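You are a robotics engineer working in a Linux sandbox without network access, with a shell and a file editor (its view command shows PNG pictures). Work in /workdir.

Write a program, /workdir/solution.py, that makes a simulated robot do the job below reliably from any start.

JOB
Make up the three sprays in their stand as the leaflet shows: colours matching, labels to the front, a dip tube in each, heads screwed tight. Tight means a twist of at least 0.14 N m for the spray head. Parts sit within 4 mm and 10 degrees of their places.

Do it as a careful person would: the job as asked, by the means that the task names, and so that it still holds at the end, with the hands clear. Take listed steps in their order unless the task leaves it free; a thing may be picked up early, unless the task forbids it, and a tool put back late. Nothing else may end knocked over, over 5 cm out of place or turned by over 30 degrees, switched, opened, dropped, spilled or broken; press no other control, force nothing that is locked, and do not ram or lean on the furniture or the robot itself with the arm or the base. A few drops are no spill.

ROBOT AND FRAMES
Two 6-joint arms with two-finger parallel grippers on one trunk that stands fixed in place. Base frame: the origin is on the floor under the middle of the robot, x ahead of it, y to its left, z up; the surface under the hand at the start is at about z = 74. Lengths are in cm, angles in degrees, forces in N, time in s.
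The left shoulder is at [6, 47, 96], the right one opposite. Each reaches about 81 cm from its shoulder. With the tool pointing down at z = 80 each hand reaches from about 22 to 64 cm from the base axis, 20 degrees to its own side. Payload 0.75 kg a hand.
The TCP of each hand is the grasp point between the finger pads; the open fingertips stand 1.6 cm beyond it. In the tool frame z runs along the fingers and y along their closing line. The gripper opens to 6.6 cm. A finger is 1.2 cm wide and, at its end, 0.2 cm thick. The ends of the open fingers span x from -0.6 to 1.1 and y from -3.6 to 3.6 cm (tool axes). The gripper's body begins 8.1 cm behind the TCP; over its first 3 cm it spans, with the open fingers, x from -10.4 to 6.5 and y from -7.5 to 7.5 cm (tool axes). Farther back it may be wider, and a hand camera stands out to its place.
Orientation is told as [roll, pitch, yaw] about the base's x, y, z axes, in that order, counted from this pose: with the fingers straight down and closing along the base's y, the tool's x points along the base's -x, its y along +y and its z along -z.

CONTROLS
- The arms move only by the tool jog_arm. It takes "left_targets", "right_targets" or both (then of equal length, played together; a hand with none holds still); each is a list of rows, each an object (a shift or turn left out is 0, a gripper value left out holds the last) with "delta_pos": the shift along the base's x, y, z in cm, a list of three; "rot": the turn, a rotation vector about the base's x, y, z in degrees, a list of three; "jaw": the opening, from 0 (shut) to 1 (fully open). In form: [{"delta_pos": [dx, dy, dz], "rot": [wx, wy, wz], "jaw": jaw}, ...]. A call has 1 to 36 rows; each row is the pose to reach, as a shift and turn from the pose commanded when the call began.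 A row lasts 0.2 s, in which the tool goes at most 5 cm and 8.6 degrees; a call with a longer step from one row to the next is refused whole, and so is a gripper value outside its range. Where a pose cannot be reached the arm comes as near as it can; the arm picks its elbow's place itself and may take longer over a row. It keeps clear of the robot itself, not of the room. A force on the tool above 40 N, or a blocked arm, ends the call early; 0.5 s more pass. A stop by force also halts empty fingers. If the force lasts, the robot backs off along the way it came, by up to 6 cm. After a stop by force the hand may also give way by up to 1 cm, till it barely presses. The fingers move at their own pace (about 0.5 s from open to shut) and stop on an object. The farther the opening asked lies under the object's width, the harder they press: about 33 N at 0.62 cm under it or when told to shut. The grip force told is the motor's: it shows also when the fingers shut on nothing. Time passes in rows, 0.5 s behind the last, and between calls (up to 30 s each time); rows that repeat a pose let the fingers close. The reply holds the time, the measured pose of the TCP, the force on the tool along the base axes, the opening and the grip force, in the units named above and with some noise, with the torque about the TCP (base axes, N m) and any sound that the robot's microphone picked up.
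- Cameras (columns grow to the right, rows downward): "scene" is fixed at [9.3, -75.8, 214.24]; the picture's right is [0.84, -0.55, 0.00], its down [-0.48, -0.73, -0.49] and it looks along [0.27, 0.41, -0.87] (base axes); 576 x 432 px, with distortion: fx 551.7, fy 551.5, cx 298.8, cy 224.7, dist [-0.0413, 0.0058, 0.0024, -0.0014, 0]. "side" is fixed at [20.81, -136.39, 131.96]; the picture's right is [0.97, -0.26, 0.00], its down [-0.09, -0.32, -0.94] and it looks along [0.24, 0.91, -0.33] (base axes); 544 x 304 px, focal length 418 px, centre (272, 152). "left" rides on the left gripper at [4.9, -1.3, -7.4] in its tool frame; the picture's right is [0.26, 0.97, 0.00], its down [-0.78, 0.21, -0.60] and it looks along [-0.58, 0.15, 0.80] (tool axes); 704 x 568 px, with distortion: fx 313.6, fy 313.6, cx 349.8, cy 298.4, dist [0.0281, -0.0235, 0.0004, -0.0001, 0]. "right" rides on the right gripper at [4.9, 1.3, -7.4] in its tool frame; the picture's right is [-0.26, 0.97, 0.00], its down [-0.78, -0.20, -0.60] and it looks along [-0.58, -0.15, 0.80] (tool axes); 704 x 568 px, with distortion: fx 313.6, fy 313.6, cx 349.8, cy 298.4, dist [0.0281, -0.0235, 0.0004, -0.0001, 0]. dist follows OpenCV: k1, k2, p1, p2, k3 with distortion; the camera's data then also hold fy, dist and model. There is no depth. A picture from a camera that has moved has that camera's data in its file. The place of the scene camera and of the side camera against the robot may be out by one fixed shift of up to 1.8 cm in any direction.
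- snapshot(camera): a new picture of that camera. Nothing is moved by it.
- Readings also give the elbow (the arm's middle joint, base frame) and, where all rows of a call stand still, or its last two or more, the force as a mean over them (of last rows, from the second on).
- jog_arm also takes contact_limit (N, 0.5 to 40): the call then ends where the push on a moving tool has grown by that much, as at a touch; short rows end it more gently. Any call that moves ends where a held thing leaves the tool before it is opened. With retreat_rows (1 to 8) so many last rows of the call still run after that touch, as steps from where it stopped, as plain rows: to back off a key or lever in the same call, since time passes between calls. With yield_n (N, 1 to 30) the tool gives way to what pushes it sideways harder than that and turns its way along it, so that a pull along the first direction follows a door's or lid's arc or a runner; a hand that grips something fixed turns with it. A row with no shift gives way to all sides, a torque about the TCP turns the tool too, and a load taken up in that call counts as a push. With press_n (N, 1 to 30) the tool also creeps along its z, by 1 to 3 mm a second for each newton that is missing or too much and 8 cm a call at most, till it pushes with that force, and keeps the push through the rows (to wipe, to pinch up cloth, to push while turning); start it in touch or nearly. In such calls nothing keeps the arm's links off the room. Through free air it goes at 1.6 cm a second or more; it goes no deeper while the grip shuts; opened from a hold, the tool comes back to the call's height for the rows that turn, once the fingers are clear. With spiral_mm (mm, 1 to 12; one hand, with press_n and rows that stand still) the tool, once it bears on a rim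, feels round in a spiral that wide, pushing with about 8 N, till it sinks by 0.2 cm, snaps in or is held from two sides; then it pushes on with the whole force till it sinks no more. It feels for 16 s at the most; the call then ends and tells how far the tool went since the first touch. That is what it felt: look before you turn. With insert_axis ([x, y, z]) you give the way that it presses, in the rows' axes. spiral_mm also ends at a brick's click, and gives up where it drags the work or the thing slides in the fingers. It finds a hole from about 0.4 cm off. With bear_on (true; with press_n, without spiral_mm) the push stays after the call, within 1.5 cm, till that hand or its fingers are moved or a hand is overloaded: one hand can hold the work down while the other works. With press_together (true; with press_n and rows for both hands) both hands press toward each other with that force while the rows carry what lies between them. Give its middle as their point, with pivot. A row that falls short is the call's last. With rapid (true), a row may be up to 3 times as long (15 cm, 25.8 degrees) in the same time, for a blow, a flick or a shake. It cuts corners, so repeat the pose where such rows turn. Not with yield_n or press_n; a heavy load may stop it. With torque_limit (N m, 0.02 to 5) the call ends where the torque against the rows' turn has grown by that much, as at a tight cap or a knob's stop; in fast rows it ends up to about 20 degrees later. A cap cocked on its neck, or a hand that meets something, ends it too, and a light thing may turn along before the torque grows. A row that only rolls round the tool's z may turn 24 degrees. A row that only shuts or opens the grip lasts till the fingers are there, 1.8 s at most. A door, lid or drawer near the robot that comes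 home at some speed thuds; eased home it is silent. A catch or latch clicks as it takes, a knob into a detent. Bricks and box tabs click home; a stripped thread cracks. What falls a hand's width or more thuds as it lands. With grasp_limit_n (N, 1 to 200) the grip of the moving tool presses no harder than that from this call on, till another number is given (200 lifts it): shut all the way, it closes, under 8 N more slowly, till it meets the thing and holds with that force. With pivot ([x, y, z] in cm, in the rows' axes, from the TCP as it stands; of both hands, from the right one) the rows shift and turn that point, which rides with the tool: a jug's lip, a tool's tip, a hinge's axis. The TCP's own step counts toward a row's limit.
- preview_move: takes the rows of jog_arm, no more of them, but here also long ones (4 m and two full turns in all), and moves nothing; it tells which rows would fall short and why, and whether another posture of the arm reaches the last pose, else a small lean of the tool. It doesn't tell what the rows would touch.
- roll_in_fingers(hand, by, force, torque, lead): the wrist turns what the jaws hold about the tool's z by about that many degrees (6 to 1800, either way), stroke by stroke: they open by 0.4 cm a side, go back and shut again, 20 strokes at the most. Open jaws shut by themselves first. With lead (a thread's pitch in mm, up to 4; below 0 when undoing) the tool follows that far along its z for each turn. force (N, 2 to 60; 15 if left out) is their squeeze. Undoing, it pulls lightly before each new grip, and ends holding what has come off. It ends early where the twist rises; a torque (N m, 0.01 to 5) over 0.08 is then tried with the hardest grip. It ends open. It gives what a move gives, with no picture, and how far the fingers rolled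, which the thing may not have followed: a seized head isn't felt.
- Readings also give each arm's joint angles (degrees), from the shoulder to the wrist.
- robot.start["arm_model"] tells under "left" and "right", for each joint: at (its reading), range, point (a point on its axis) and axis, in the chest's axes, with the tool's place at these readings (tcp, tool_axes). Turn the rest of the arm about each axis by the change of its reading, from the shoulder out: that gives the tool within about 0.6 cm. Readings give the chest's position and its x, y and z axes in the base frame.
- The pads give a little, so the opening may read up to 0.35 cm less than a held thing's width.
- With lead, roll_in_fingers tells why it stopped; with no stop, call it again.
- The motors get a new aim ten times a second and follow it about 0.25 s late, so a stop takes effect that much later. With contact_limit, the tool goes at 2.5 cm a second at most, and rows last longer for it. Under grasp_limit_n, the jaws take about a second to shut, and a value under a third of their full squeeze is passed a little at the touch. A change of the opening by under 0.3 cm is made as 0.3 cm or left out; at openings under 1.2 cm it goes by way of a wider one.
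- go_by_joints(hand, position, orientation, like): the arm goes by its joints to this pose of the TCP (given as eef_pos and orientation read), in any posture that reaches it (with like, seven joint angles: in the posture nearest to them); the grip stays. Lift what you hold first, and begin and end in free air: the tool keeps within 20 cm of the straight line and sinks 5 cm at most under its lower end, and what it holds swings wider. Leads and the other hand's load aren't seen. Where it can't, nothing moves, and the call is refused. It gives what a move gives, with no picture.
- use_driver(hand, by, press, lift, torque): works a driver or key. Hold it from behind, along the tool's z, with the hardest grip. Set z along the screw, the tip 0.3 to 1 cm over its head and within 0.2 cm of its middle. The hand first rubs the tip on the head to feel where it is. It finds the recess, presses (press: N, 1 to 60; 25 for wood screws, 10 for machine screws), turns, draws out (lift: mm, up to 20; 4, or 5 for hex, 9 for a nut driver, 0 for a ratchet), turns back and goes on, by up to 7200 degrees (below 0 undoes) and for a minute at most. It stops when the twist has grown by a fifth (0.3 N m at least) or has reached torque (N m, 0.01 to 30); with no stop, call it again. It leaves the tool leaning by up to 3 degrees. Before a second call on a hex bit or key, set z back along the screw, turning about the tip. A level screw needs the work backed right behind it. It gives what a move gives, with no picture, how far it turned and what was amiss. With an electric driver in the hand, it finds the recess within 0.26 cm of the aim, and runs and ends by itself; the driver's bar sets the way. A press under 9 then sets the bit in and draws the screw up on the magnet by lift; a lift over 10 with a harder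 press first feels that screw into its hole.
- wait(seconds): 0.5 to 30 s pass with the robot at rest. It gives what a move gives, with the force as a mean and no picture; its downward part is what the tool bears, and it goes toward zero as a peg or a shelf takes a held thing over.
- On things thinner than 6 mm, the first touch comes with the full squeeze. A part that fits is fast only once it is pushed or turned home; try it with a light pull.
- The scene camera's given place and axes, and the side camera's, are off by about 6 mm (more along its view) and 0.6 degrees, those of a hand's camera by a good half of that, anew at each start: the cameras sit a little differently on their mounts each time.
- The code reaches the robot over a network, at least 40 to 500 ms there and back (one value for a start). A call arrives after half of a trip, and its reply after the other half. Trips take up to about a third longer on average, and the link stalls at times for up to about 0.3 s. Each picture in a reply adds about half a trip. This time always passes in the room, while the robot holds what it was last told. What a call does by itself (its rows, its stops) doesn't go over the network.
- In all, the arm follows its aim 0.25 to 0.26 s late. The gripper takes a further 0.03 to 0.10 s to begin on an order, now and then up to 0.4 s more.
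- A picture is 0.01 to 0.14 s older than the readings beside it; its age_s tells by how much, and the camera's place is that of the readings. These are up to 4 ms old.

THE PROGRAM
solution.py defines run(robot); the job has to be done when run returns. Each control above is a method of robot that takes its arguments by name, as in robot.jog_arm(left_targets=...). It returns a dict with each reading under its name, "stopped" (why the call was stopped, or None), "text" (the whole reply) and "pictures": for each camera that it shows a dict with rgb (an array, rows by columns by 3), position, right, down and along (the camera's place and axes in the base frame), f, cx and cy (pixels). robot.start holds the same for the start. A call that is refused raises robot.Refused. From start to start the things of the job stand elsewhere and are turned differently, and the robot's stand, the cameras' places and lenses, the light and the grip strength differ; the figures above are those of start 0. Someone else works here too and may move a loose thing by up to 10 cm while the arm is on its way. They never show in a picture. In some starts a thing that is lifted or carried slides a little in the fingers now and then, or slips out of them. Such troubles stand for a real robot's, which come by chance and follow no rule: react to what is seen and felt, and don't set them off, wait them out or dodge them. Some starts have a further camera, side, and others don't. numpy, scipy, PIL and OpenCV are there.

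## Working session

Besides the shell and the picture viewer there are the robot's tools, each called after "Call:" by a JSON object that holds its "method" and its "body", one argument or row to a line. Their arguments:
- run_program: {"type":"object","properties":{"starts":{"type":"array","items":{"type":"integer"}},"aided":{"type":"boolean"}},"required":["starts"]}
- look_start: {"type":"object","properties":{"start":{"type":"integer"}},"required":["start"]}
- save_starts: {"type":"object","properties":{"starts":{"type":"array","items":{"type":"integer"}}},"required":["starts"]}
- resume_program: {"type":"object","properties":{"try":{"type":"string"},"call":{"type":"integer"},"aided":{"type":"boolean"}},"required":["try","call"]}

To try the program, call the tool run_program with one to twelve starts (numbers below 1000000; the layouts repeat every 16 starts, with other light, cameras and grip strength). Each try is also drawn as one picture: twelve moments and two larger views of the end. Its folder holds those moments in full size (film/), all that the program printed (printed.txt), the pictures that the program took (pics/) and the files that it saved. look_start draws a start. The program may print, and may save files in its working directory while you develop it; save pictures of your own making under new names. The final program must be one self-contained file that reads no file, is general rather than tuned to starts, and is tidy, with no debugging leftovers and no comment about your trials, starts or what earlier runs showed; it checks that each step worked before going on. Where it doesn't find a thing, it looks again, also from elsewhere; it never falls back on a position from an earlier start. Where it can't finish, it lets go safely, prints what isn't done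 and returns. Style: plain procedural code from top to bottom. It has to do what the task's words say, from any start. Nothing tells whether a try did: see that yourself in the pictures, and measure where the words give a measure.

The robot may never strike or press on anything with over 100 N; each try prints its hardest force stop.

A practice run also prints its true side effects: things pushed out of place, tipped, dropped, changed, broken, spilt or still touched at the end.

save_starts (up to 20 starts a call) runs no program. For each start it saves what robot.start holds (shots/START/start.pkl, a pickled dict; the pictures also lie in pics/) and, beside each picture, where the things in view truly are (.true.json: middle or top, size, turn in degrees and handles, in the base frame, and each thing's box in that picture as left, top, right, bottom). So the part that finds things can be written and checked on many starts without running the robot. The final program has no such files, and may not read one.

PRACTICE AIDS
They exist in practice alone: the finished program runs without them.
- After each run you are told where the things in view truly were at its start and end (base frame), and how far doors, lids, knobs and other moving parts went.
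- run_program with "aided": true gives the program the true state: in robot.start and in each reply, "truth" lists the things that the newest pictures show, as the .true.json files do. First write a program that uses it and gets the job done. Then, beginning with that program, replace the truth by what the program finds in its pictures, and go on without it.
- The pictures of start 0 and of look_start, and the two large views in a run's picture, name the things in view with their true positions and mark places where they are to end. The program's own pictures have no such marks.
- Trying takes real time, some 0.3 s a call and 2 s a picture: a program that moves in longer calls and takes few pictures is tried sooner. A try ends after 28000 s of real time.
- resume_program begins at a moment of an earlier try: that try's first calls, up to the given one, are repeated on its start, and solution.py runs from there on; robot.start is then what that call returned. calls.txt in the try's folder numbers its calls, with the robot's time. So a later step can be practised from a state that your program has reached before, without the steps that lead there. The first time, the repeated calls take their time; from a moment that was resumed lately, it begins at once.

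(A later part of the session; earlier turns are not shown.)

View /workdir/m_scene0.png

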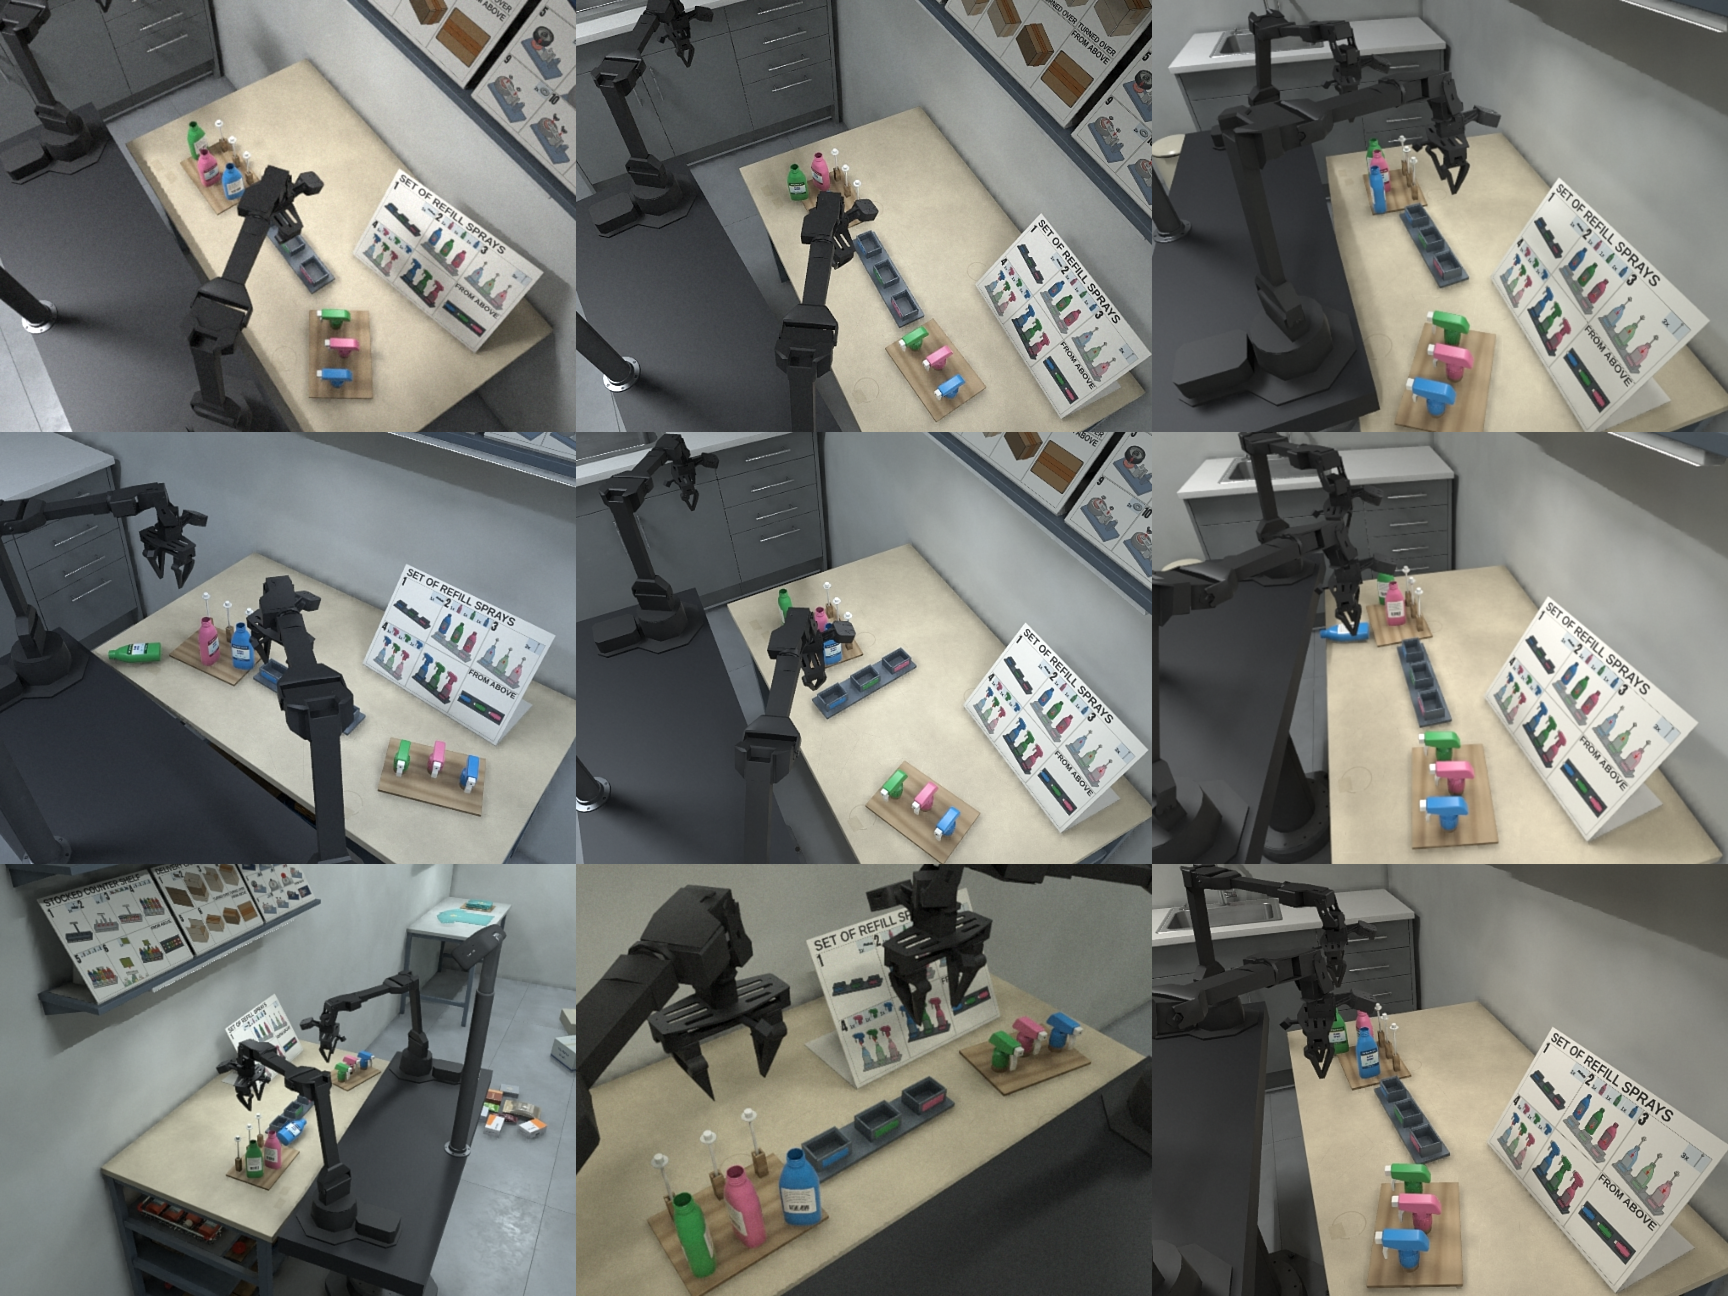

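View /workdir/m_scene1.png

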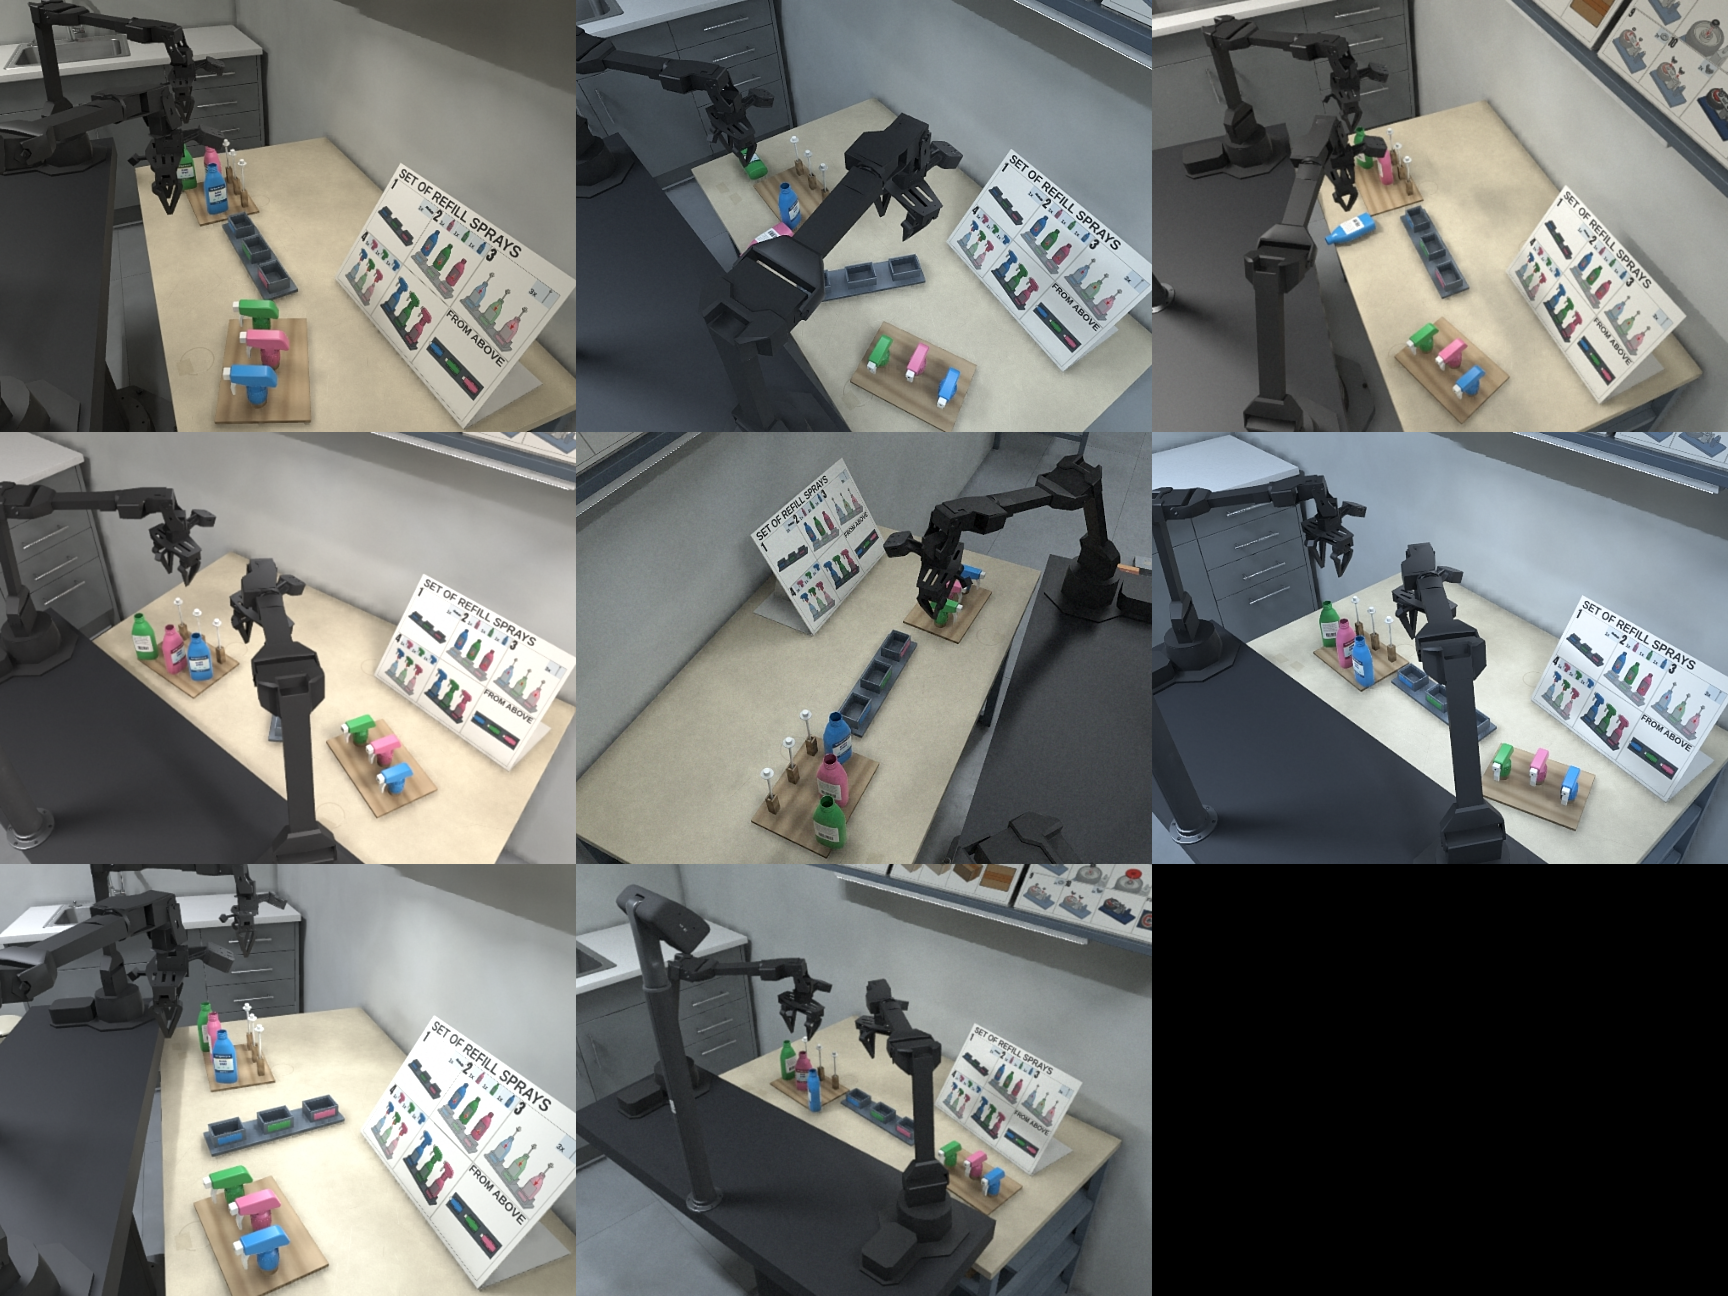

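Call:
{"method": "look_start", "body": {
  "start": 9
}}

```text
time_s: 0.0
left_eef_pos: [34.24, 9.06, 98.62]
left_orientation: [0.7, 0.4, -0.1]
left_ft_force: [0.8, 0.8, 0.2]
left_wrist_torque: [0.02, -0.02, 0.02]
left_finger_gap: 6.6
left_finger_force: 0.0
left_joint angles: [53.4, 24.1, 0.0, 70.5, 0.0, 86.3, 53.3]
left_elbow: [16.59, 32.79, 120.98]
right_eef_pos: [42.57, -36.26, 107.92]
right_orientation: [-0.4, 0.8, 0.1]
right_ft_force: [-0.2, 0.0, 0.0]
right_wrist_torque: [0.0, 0.03, -0.04]
right_finger_gap: 6.6
right_finger_force: 0.1
right_joint angles: [16.5, 5.0, 0.0, 80.2, -0.1, 95.7, 16.3]
right_elbow: [14.21, -44.6, 125.4]
chest position: [0.01, 0.0, 96.01]
chest axes: [[1.0, -0.0005, 0.0], [0.0005, 1.0, 0.0], [0.0, 0.0, 1.0]]
pictures: runs/002_start9/pics/000_scene.png, runs/002_start9/pics/000_right.png, runs/002_start9/pics/000_left.png, runs/002_start9/pics/000_side.png
```

View /workdir/runs/002_start9/pics/000_right.png

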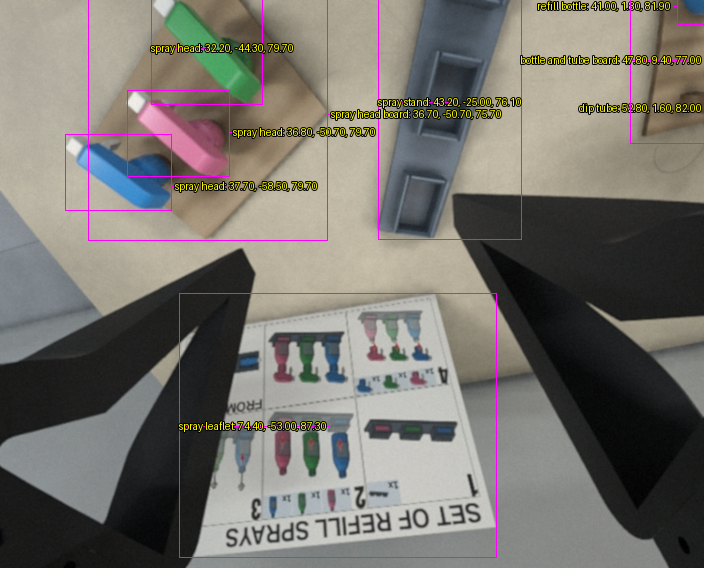

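View /workdir/shots/9/pics/000_left.png

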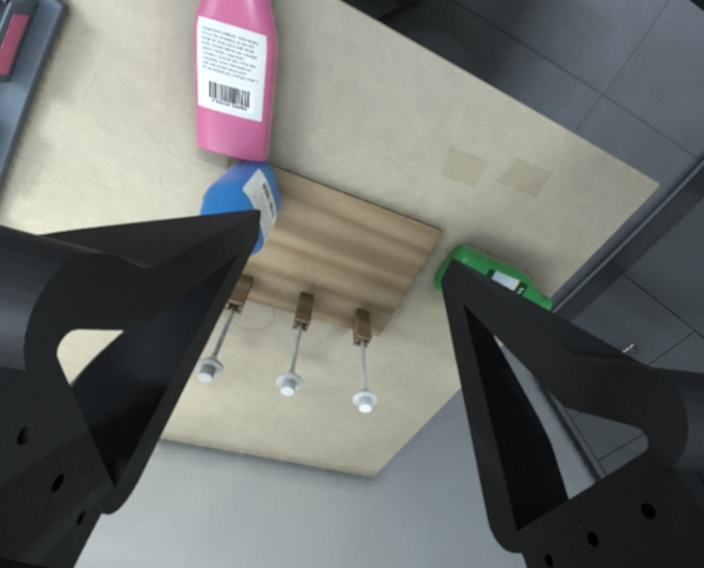

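```bash
mkdir -p /workdir/dev && cd /workdir && cat > dev/base0.py <<'EOF'
import numpy as np, cv2, time, pickle
from scipy.spatial.transform import Rotation as Rot
R0=np.diag([-1.,1.,-1.])
def ori2R(o): return Rot.from_euler('xyz',o,degrees=True).as_matrix()@R0
def R2ori(R): return Rot.from_matrix(R@R0).as_euler('xyz',degrees=True)
class S: pass
st=S()
def init(robot):
    st.robot=robot; st.last=robot.start
    st.cmd={h:(np.array(robot.start[h+'_eef_pos'],float),ori2R(robot.start[h+'_orientation'])) for h in('left','right')}
    st.log=[]
def show(r,h,tag=''):
    print(tag,'t',r['time_s'],r[h+'_eef_pos'],r[h+'_orientation'],'F',r[h+'_ft_force'],'T',r[h+'_wrist_torque'],'gap',r[h+'_finger_gap'],r[h+'_finger_force'],'q',r[h+'_joint angles'],'stop',r['stopped'],list(r.get('pictures',{})))
def move(h,p,o,jaw=None,step=4.0,astep=7.5,**kw):
    p=np.array(p,float); R=ori2R(o) if np.ndim(o)==1 else o
    p0,Ra=st.cmd[h]
    rv=Rot.from_matrix(R@Ra.T).as_rotvec(degrees=True)
    n=int(max(1,np.ceil(np.linalg.norm(p-p0)/step),np.ceil(np.linalg.norm(rv)/astep)))
    rows=[{'delta_pos':list((p-p0)*k/n),'rot':list(rv*k/n)} for k in range(1,n+1)]
    if jaw is not None:
        for r in rows: r['jaw']=jaw
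    r=st.robot.jog_arm(**{h+'_targets':rows},**kw)
    st.cmd[h]=(p,R); st.last=r
    show(r,h,'move %s %s ->'%(np.round(p,2),np.round(R2ori(R),1)))
    return r
def snap(c):
    r=st.robot.snapshot(camera=c)
    st.log.append(r)
    return r
def save():
    pickle.dump(st.log,open('log.pkl','wb'))
EOF
cat dev/base0.py > solution.py; cat >> solution.py <<'EOF'
def run(robot):
    init(robot)
    print(robot.start.get('truth'))
    r=move('right',[40,-50,100],[0,-35,0]); print(r['text']); print(r.keys())
    r=snap('right'); print(r['text']); print(r.keys())
    move('right',[44,-48,92],[0,-50,0]); snap('right')
    move('right',[44,-64,92],[0,-50,0]); snap('right')
    move('right',[44,-64,98],[0,-50,0]); snap('right')
    move('right',[44,-48,98],[0,-50,0]); snap('right')
    move('right',[36,-52,98],[0,0,0]); snap('right')
    move('right',[34,-50,90],[0,0,-32]); snap('right')
    move('right',[30,-42,90],[0,-20,-100]); snap('right')
    move('right',[38,-22,95],[0,0,0]); snap('right')
    move('right',[40,-18,84],[0,0,0]); snap('right')
    move('right',[36,-32,100],[0,0,0])
    move('left',[30,12,98],[0,-20,0]); snap('left')
    move('left',[44,11,95],[0,0,0]); snap('left')
    move('left',[36,11,95],[0,0,0]); snap('left')
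    snap('scene'); snap('side')
    save()
EOF
```

```text
(no output)
```

Call:
{"method": "run_program", "body": {
  "starts": [2],
  "aided": true
}}

```text
start 2: the program ran to its end; ended at 32 s after 29 calls; force stops 0; side effects: none; picture: runs/003_start2/film.png
truly, at the start (base frame, cm): spray stand middle [41.8, -18.4, 76.1], turned -88.0 degrees; refill bottle middle [32.6, 2.7, 81.9], turned 86.0 degrees; dip tube middle [45.2, 18.4, 82.0], turned 85.0 degrees; refill bottle middle [36.1, 19.5, 81.9], turned 155.0 degrees; dip tube middle [44.6, 10.9, 82.0], turned 85.0 degrees; refill bottle middle [35.5, 11.8, 81.9], turned 0.0 degrees; dip tube middle [44.3, 3.7, 82.0], turned 85.0 degrees; spray head middle [26.7, -62.4, 79.7], turned -32.0 degrees; spray head middle [34.9, -49.5, 79.7], turned -32.0 degrees; spray head middle [32.5, -57.0, 79.7], turned -32.0 degrees; bottle and tube board middle [39.2, 11.5, 77.0], turned -95.0 degrees; spray leaflet middle [60.9, -56.4, 87.3], turned -91.0 degrees; spray head board middle [32.4, -57.0, 75.7], turned -122.0 degrees
truly, at the end (base frame, cm): spray stand middle [32.2, -19.5, 76.1], turned -90.0 degrees; refill bottle middle [32.6, 2.7, 81.9], turned 86.0 degrees; dip tube middle [45.2, 18.4, 82.0], turned 85.0 degrees; refill bottle middle [36.1, 19.5, 81.9], turned 155.0 degrees; dip tube middle [44.6, 10.9, 82.0], turned 85.0 degrees; refill bottle middle [35.5, 11.8, 81.9], turned 0.0 degrees; dip tube middle [44.3, 3.7, 82.0], turned 85.0 degrees; spray head middle [26.7, -62.4, 79.7], turned -32.0 degrees; spray head middle [34.9, -49.5, 79.7], turned -32.0 degrees; spray head middle [32.5, -57.0, 79.7], turned -32.0 degrees; bottle and tube board middle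 [39.2, 11.5, 77.0], turned -95.0 degrees; spray head board middle [32.4, -57.0, 75.7], turned -122.0 degrees; spray leaflet middle [60.9, -56.4, 87.3], turned -91.0 degrees
, -2.4, 3.2] T [0.11, 0.17, 0.15] gap 6.59 0.0 q [-4.0, -12.5, 0.0, 142.1, 47.0, 4.4, -49.7] stop None []
move [ 44. -64.  92.] [  0. -50.   0.] -> t 6.0 [42.81, -63.82, 93.46] [0.4, -47.1, 0.0] F [-5.3, 5.5, 1.0] T [-0.18, 0.08, -0.07] gap 6.59 0.1 q [-37.5, -2.1, 0.0, 131.7, 70.7, 28.6, -95.9] stop None []
move [ 44. -64.  98.] [  0. -50.   0.] -> t 7.5 [42.99, -64.15, 98.44] [2.1, -46.3, -1.4] F [0.8, -0.2, -5.6] T [-0.12, -0.08, -0.16] gap 6.59 0.1 q [-37.9, -7.1, 0.0, 125.5, 53.2, 34.9, -75.3] stop None []
move [ 44. -48.  98.] [  0. -50.   0.] -> t 9.4 [43.27, -48.63, 99.16] [1.3, -46.4, -1.1] F [9.3, -1.7, 0.9] T [0.07, 0.24, 0.03] gap 6.59 0.2 q [-4.5, -18.7, 0.0, 135.2, 12.3, 17.7, -14.1] stop None []
move [ 36. -52.  98.] [0. 0. 0.] -> t 12.0 [35.03, -52.21, 99.78] [0.6, 2.1, -0.1] F [-8.2, 2.1, -4.3] T [0.01, -0.23, -0.07] gap 6.59 0.1 q [-10.3, -9.3, 0.0, 112.5, 0.2, 79.0, -10.2] stop None []
move [ 34. -50.  90.] [  0.   0. -32.] -> t 14.2 [33.18, -50.54, 92.35] [0.2, 1.9, -31.9] F [1.3, -1.1, 4.4] T [-0.04, 0.24, 0.08] gap 6.59 0.0 q [-8.1, -8.3, 0.0, 126.6, 1.0, 63.4, 23.3] stop None []
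move [ 30. -42.  90.] [   0.  -20. -100.] -> t 17.3 [28.99, -42.65, 91.94] [-0.1, -17.9, -99.6] F [-7.0, -3.5, -1.4] T [0.17, -0.19, 0.03] gap 6.59 0.0 q [23.4, -10.1, 0.0, 131.5, -15.9, 69.4, 130.0] stop None []
move [ 38. -22.  95.] [0. 0. 0.] -> t 21.2 [37.05, -22.89, 96.71] [-0.2, 2.3, -0.5] F [-8.5, -7.1, -2.4] T [0.06, -0.22, -0.02] gap 6.59 0.1 q [37.2, 9.9, 0.0, 95.2, 1.3, 76.8, 37.4] stop None []
move [ 40. -18.  84.] [0. 0. 0.] -> t 23.0 [38.82, -18.75, 85.85] [-0.5, 2.9, 0.3] F [-7.5, -6.9, 0.8] T [-0.19, 0.15, 0.06] gap 6.59 0.0 q [40.0, 25.1, 0.0, 94.5, 1.7, 63.0, 38.9] stop None []
move [ 36. -32. 100.] [0. 0. 0.] -> t 25.3 [35.25, -32.34, 101.09] [-0.3, 3.6, 0.2] F [5.8, 3.5, -0.5] T [0.19, -0.19, -0.03] gap 6.59 0.1 q [25.8, -3.0, 0.0, 103.0, 1.3, 83.4, 25.4] stop None []
move [30. 12. 98.] [  0. -20.   0.] -> t 26.9 [30.06, 12.09, 97.33] [0.8, -19.2, -0.7] F [5.7, -12.2, 1.4] T [0.21, 0.19, 0.09] gap 6.59 0.1 q [63.5, 8.8, 0.0, 97.8, -19.0, 66.4, 69.5] stop None []
move [44. 11. 95.] [0. 0. 0.] -> t 28.8 [43.58, 11.41, 95.23] [-0.2, -0.2, 0.1] F [-11.3, 10.6, -4.0] T [-0.07, -0.14, -0.02] gap 6.59 0.0 q [43.5, 34.1, 0.0, 60.3, 0.0, 85.4, 43.5] stop None []
move [36. 11. 95.] [0. 0. 0.] -> t 30.3 [36.03, 11.2, 93.79] [1.1, 1.0, 0.0] F [11.2, -12.9, 0.8] T [0.25, 0.09, -0.04] gap 6.59 0.0 q [50.0, 24.9, 0.0, 78.4, 0.1, 78.2, 49.9] stop None []
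```

```bash
cd /workdir/runs/003_start2; ls . pics film; cat calls.txt | head -8; head -c 5000 printed.txt | tail -c 3200
```

```text
.:
calls.txt
film
film.png
log.pkl
pics
printed.txt
solution.py

film:
00_0s.png
01_6s.png
02_6s.png
03_12s.png
04_17s.png
05_17s.png
06_23s.png
07_23s.png
08_29s.png
09_31s.png
10_31s.png
11_32s.png

pics:
000_left.json
000_left.png
000_right.json
000_right.png
000_scene.json
000_scene.png
000_side.json
000_side.png
002_right.json
002_right.png
004_right.json
004_right.png
007_right.json
007_right.png
009_right.json
009_right.png
011_right.json
011_right.png
014_right.json
014_right.png
016_right.json
016_right.png
019_right.json
019_right.png
021_right.json
021_right.png
024_right.json
024_right.png
027_left.json
027_left.png
030_left.json
030_left.png
032_left.json
032_left.png
033_scene.json
033_scene.png
034_side.json
034_side.png
1 1.7 s jog_arm
2 1.9 s snapshot
3 3.9 s jog_arm
4 4.2 s snapshot
5 6.0 s jog_arm
6 6.2 s snapshot
7 7.5 s jog_arm
8 7.7 s snapshot
.7 [40.0, -49.74, 99.86] [0.6, -34.1, 0.3] F [8.6, -0.8, 1.2] T [-0.01, 0.13, 0.05] gap 6.59 0.0 q [-7.5, -21.4, 0.0, 130.2, 8.1, 37.7, -12.9] stop None []
time_s: 1.7
left_eef_pos: [28.48, 5.72, 105.01]
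left_orientation: [0.8, 0.3, -0.1]
left_ft_force: [-2.1, 1.6, -1.3]
left_wrist_torque: [0.04, -0.05, 0.0]
left_finger_gap: 6.59
left_finger_force: 0.0
left_joint angles: [61.5, 23.8, 0.0, 58.6, -0.1, 98.4, 61.3]
left_elbow: [14.4, 31.58, 121.0]
right_eef_pos: [40.0, -49.74, 99.86]
right_orientation: [0.6, -34.1, 0.3]
right_ft_force: [8.6, -0.8, 1.2]
right_wrist_torque: [-0.01, 0.13, 0.05]
right_finger_gap: 6.59
right_finger_force: 0.0
right_joint angles: [-7.5, -21.4, 0.0, 130.2, 8.1, 37.7, -12.9]
right_elbow: [0.7, -46.3, 126.09]
right joints allow a turn about the tool's z of: [190.0, -160.0]
chest position: [-0.02, -0.02, 96.01]
chest axes: [[1.0, 0.0, 0.0], [0.0, 1.0, 0.0], [0.0, 0.0, 1.0]]
dict_keys(['stopped', 'text', 'time_s', 'left_eef_pos', 'left_orientation', 'left_ft_force', 'left_wrist_torque', 'left_finger_gap', 'left_finger_force', 'left_joint angles', 'left_elbow', 'right_eef_pos', 'right_orientation', 'right_ft_force', 'right_wrist_torque', 'right_finger_gap', 'right_finger_force', 'right_joint angles', 'right_elbow', "right joints allow a turn about the tool's z of", 'chest position', 'chest axes', 'truth', 'pictures'])
taken
dict_keys(['stopped', 'text', 'taken', 'truth', 'pictures'])
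move [ 44. -48.  92.] [  0. -50.   0.] -> t 3.9 [43.15, -48.47, 94.02] [0.2, -47.6, 0.1] F [0.9, -2.4, 3.2] T [0.11, 0.17, 0.15] gap 6.59 0.0 q [-4.0, -12.5, 0.0, 142.1, 47.0, 4.4, -49.7] stop None []
move [ 44. -64.  92.] [  0. -50.   0.] -> t 6.0 [42.81, -63.82, 93.46] [0.4, -47.1, 0.0] F [-5.3, 5.5, 1.0] T [-0.18, 0.08, -0.07] gap 6.59 0.1 q [-37.5, -2.1, 0.0, 131.7, 70.7, 28.6, -95.9] stop None []
move [ 44. -64.  98.] [  0. -50.   0.] -> t 7.5 [42.99, -64.15, 98.44] [2.1, -46.3, -1.4] F [0.8, -0.2, -5.6] T [-0.12, -0.08, -0.16] gap 6.59 0.1 q [-37.9, -7.1, 0.0, 125.5, 53.2, 34.9, -75.3] stop None []
move [ 44. -48.  98.] [  0. -50.   0.] -> t 9.4 [43.27, -48.63, 99.16] [1.3, -46.4, -1.1] F [9.3, -1.7, 0.9] T [0.07, 0.24, 0.03] gap 6.59 0.2 q [-4.5, -18.7, 0.0, 135.2, 12.3, 17.7, -14.1] stop None []
move [ 36. -52.  98.] [0. 0. 0.] -> t 12.0 [35.03, -52.21, 99.78] [0.6, 2.1, -0.1] F [-8.2, 2.1, -4.3] T [0.01, -0.23, -0.07] gap 6.59 0.1 q [-10.3, -9.3, 0.0, 112.5, 0.2, 79.0, -10.2] stop None []
move [ 34. -50.  90.] [  0.   0. -32.] -> t 14.2 [33.18, -50.54, 92.35] [0.2, 1.9, -31.9] F [1.3, -1.1, 4.4] T [-0.04, 0.24, 0.08] gap 6.59 0.0 q [-8.1, -8.3, 0.0, 126.6, 1.0, 63.4, 23.3] stop None []
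move [ 30. -42.  90.] [   0.  -20. -100.] -> t 17.3 [28.99, -42.65, 91.94] [-0.1, -17.9, -99.6] F [-7.0, -3.5, -1.4] T [0.17, -0.19, 0.03] gap 6.59 0.0 q [23.4, -10.1, 0.0, 131.5, -15.9, 69.4, 130.0] stop None []
move [ 38. -22.  95.] [0. 0. 0.] -> t 21.2 [37.05, -22.89, 96.71] [-0.2, 2.3, -0.5] F [-8.5, -7.1, -2.4] T [0.06, -0.22, -0.02] gap 6.59 0.1 q [37.2, 9.9, 0.0, 95.2, 1.3, 76.8, 37.4] stop None []
move [ 40. -18.  84.] [0. 0. 0.] -> t 23.0 [38.82, -18.75, 85.85] [-0.5, 2.9, 0.3] F [-7.5, -6.9, 0.8] T [-0.19, 0.15, 0.06] gap 6.59 0.0 q [40.0, 25.1
```

View /workdir/runs/003_start2/pics/004_right.png

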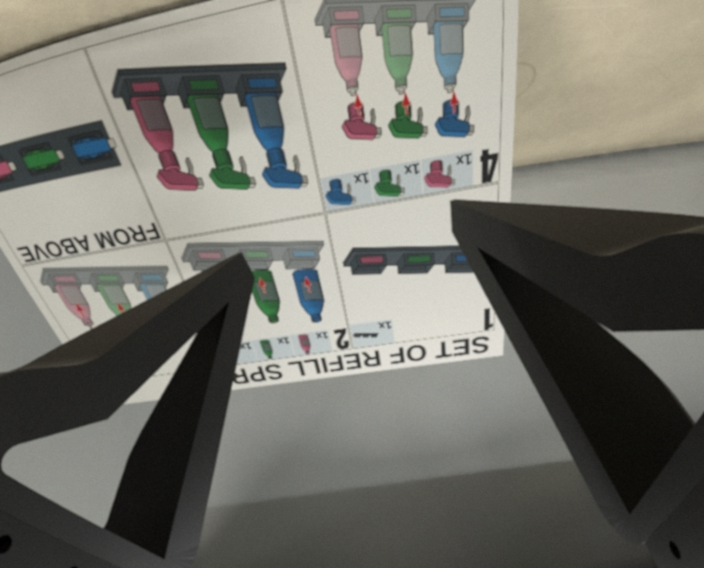

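```bash
cd /workdir; cat > dev/mont.py <<'EOF'
import sys
from PIL import Image, ImageDraw
# usage: mont.py out cols scale rot files...
out=sys.argv[1]; cols=int(sys.argv[2]); sc=float(sys.argv[3]); rot=int(sys.argv[4]); fs=sys.argv[5:]
ims=[]
for f in fs:
    im=Image.open(f).convert('RGB')
    if rot and ('left' in f or 'right' in f): im=im.rotate(180)
    im=im.resize((int(im.width*sc),int(im.height*sc)),Image.LANCZOS)
    ImageDraw.Draw(im).text((3,3),f.split('/')[-1],fill=(255,255,0))
    ims.append(im)
w=max(i.width for i in ims); h=max(i.height for i in ims)
W=Image.new('RGB',(w*cols,h*((len(ims)+cols-1)//cols)))
for i,im in enumerate(ims): W.paste(im,((i%cols)*w,(i//cols)*h))
W.save(out)
EOF
P=runs/003_start2/pics; python3 dev/mont.py m.png 2 1 1 $P/002_right.png $P/007_right.png $P/009_right.png $P/011_right.png; python3 dev/mont.py m2.png 2 1 1 $P/014_right.png $P/016_right.png $P/019_right.png $P/021_right.png;  python3 dev/mont.py m3.png 2 1 1 $P/024_right.png $P/027_left.png $P/030_left.png $P/032_left.png
```

```text
(no output)
```

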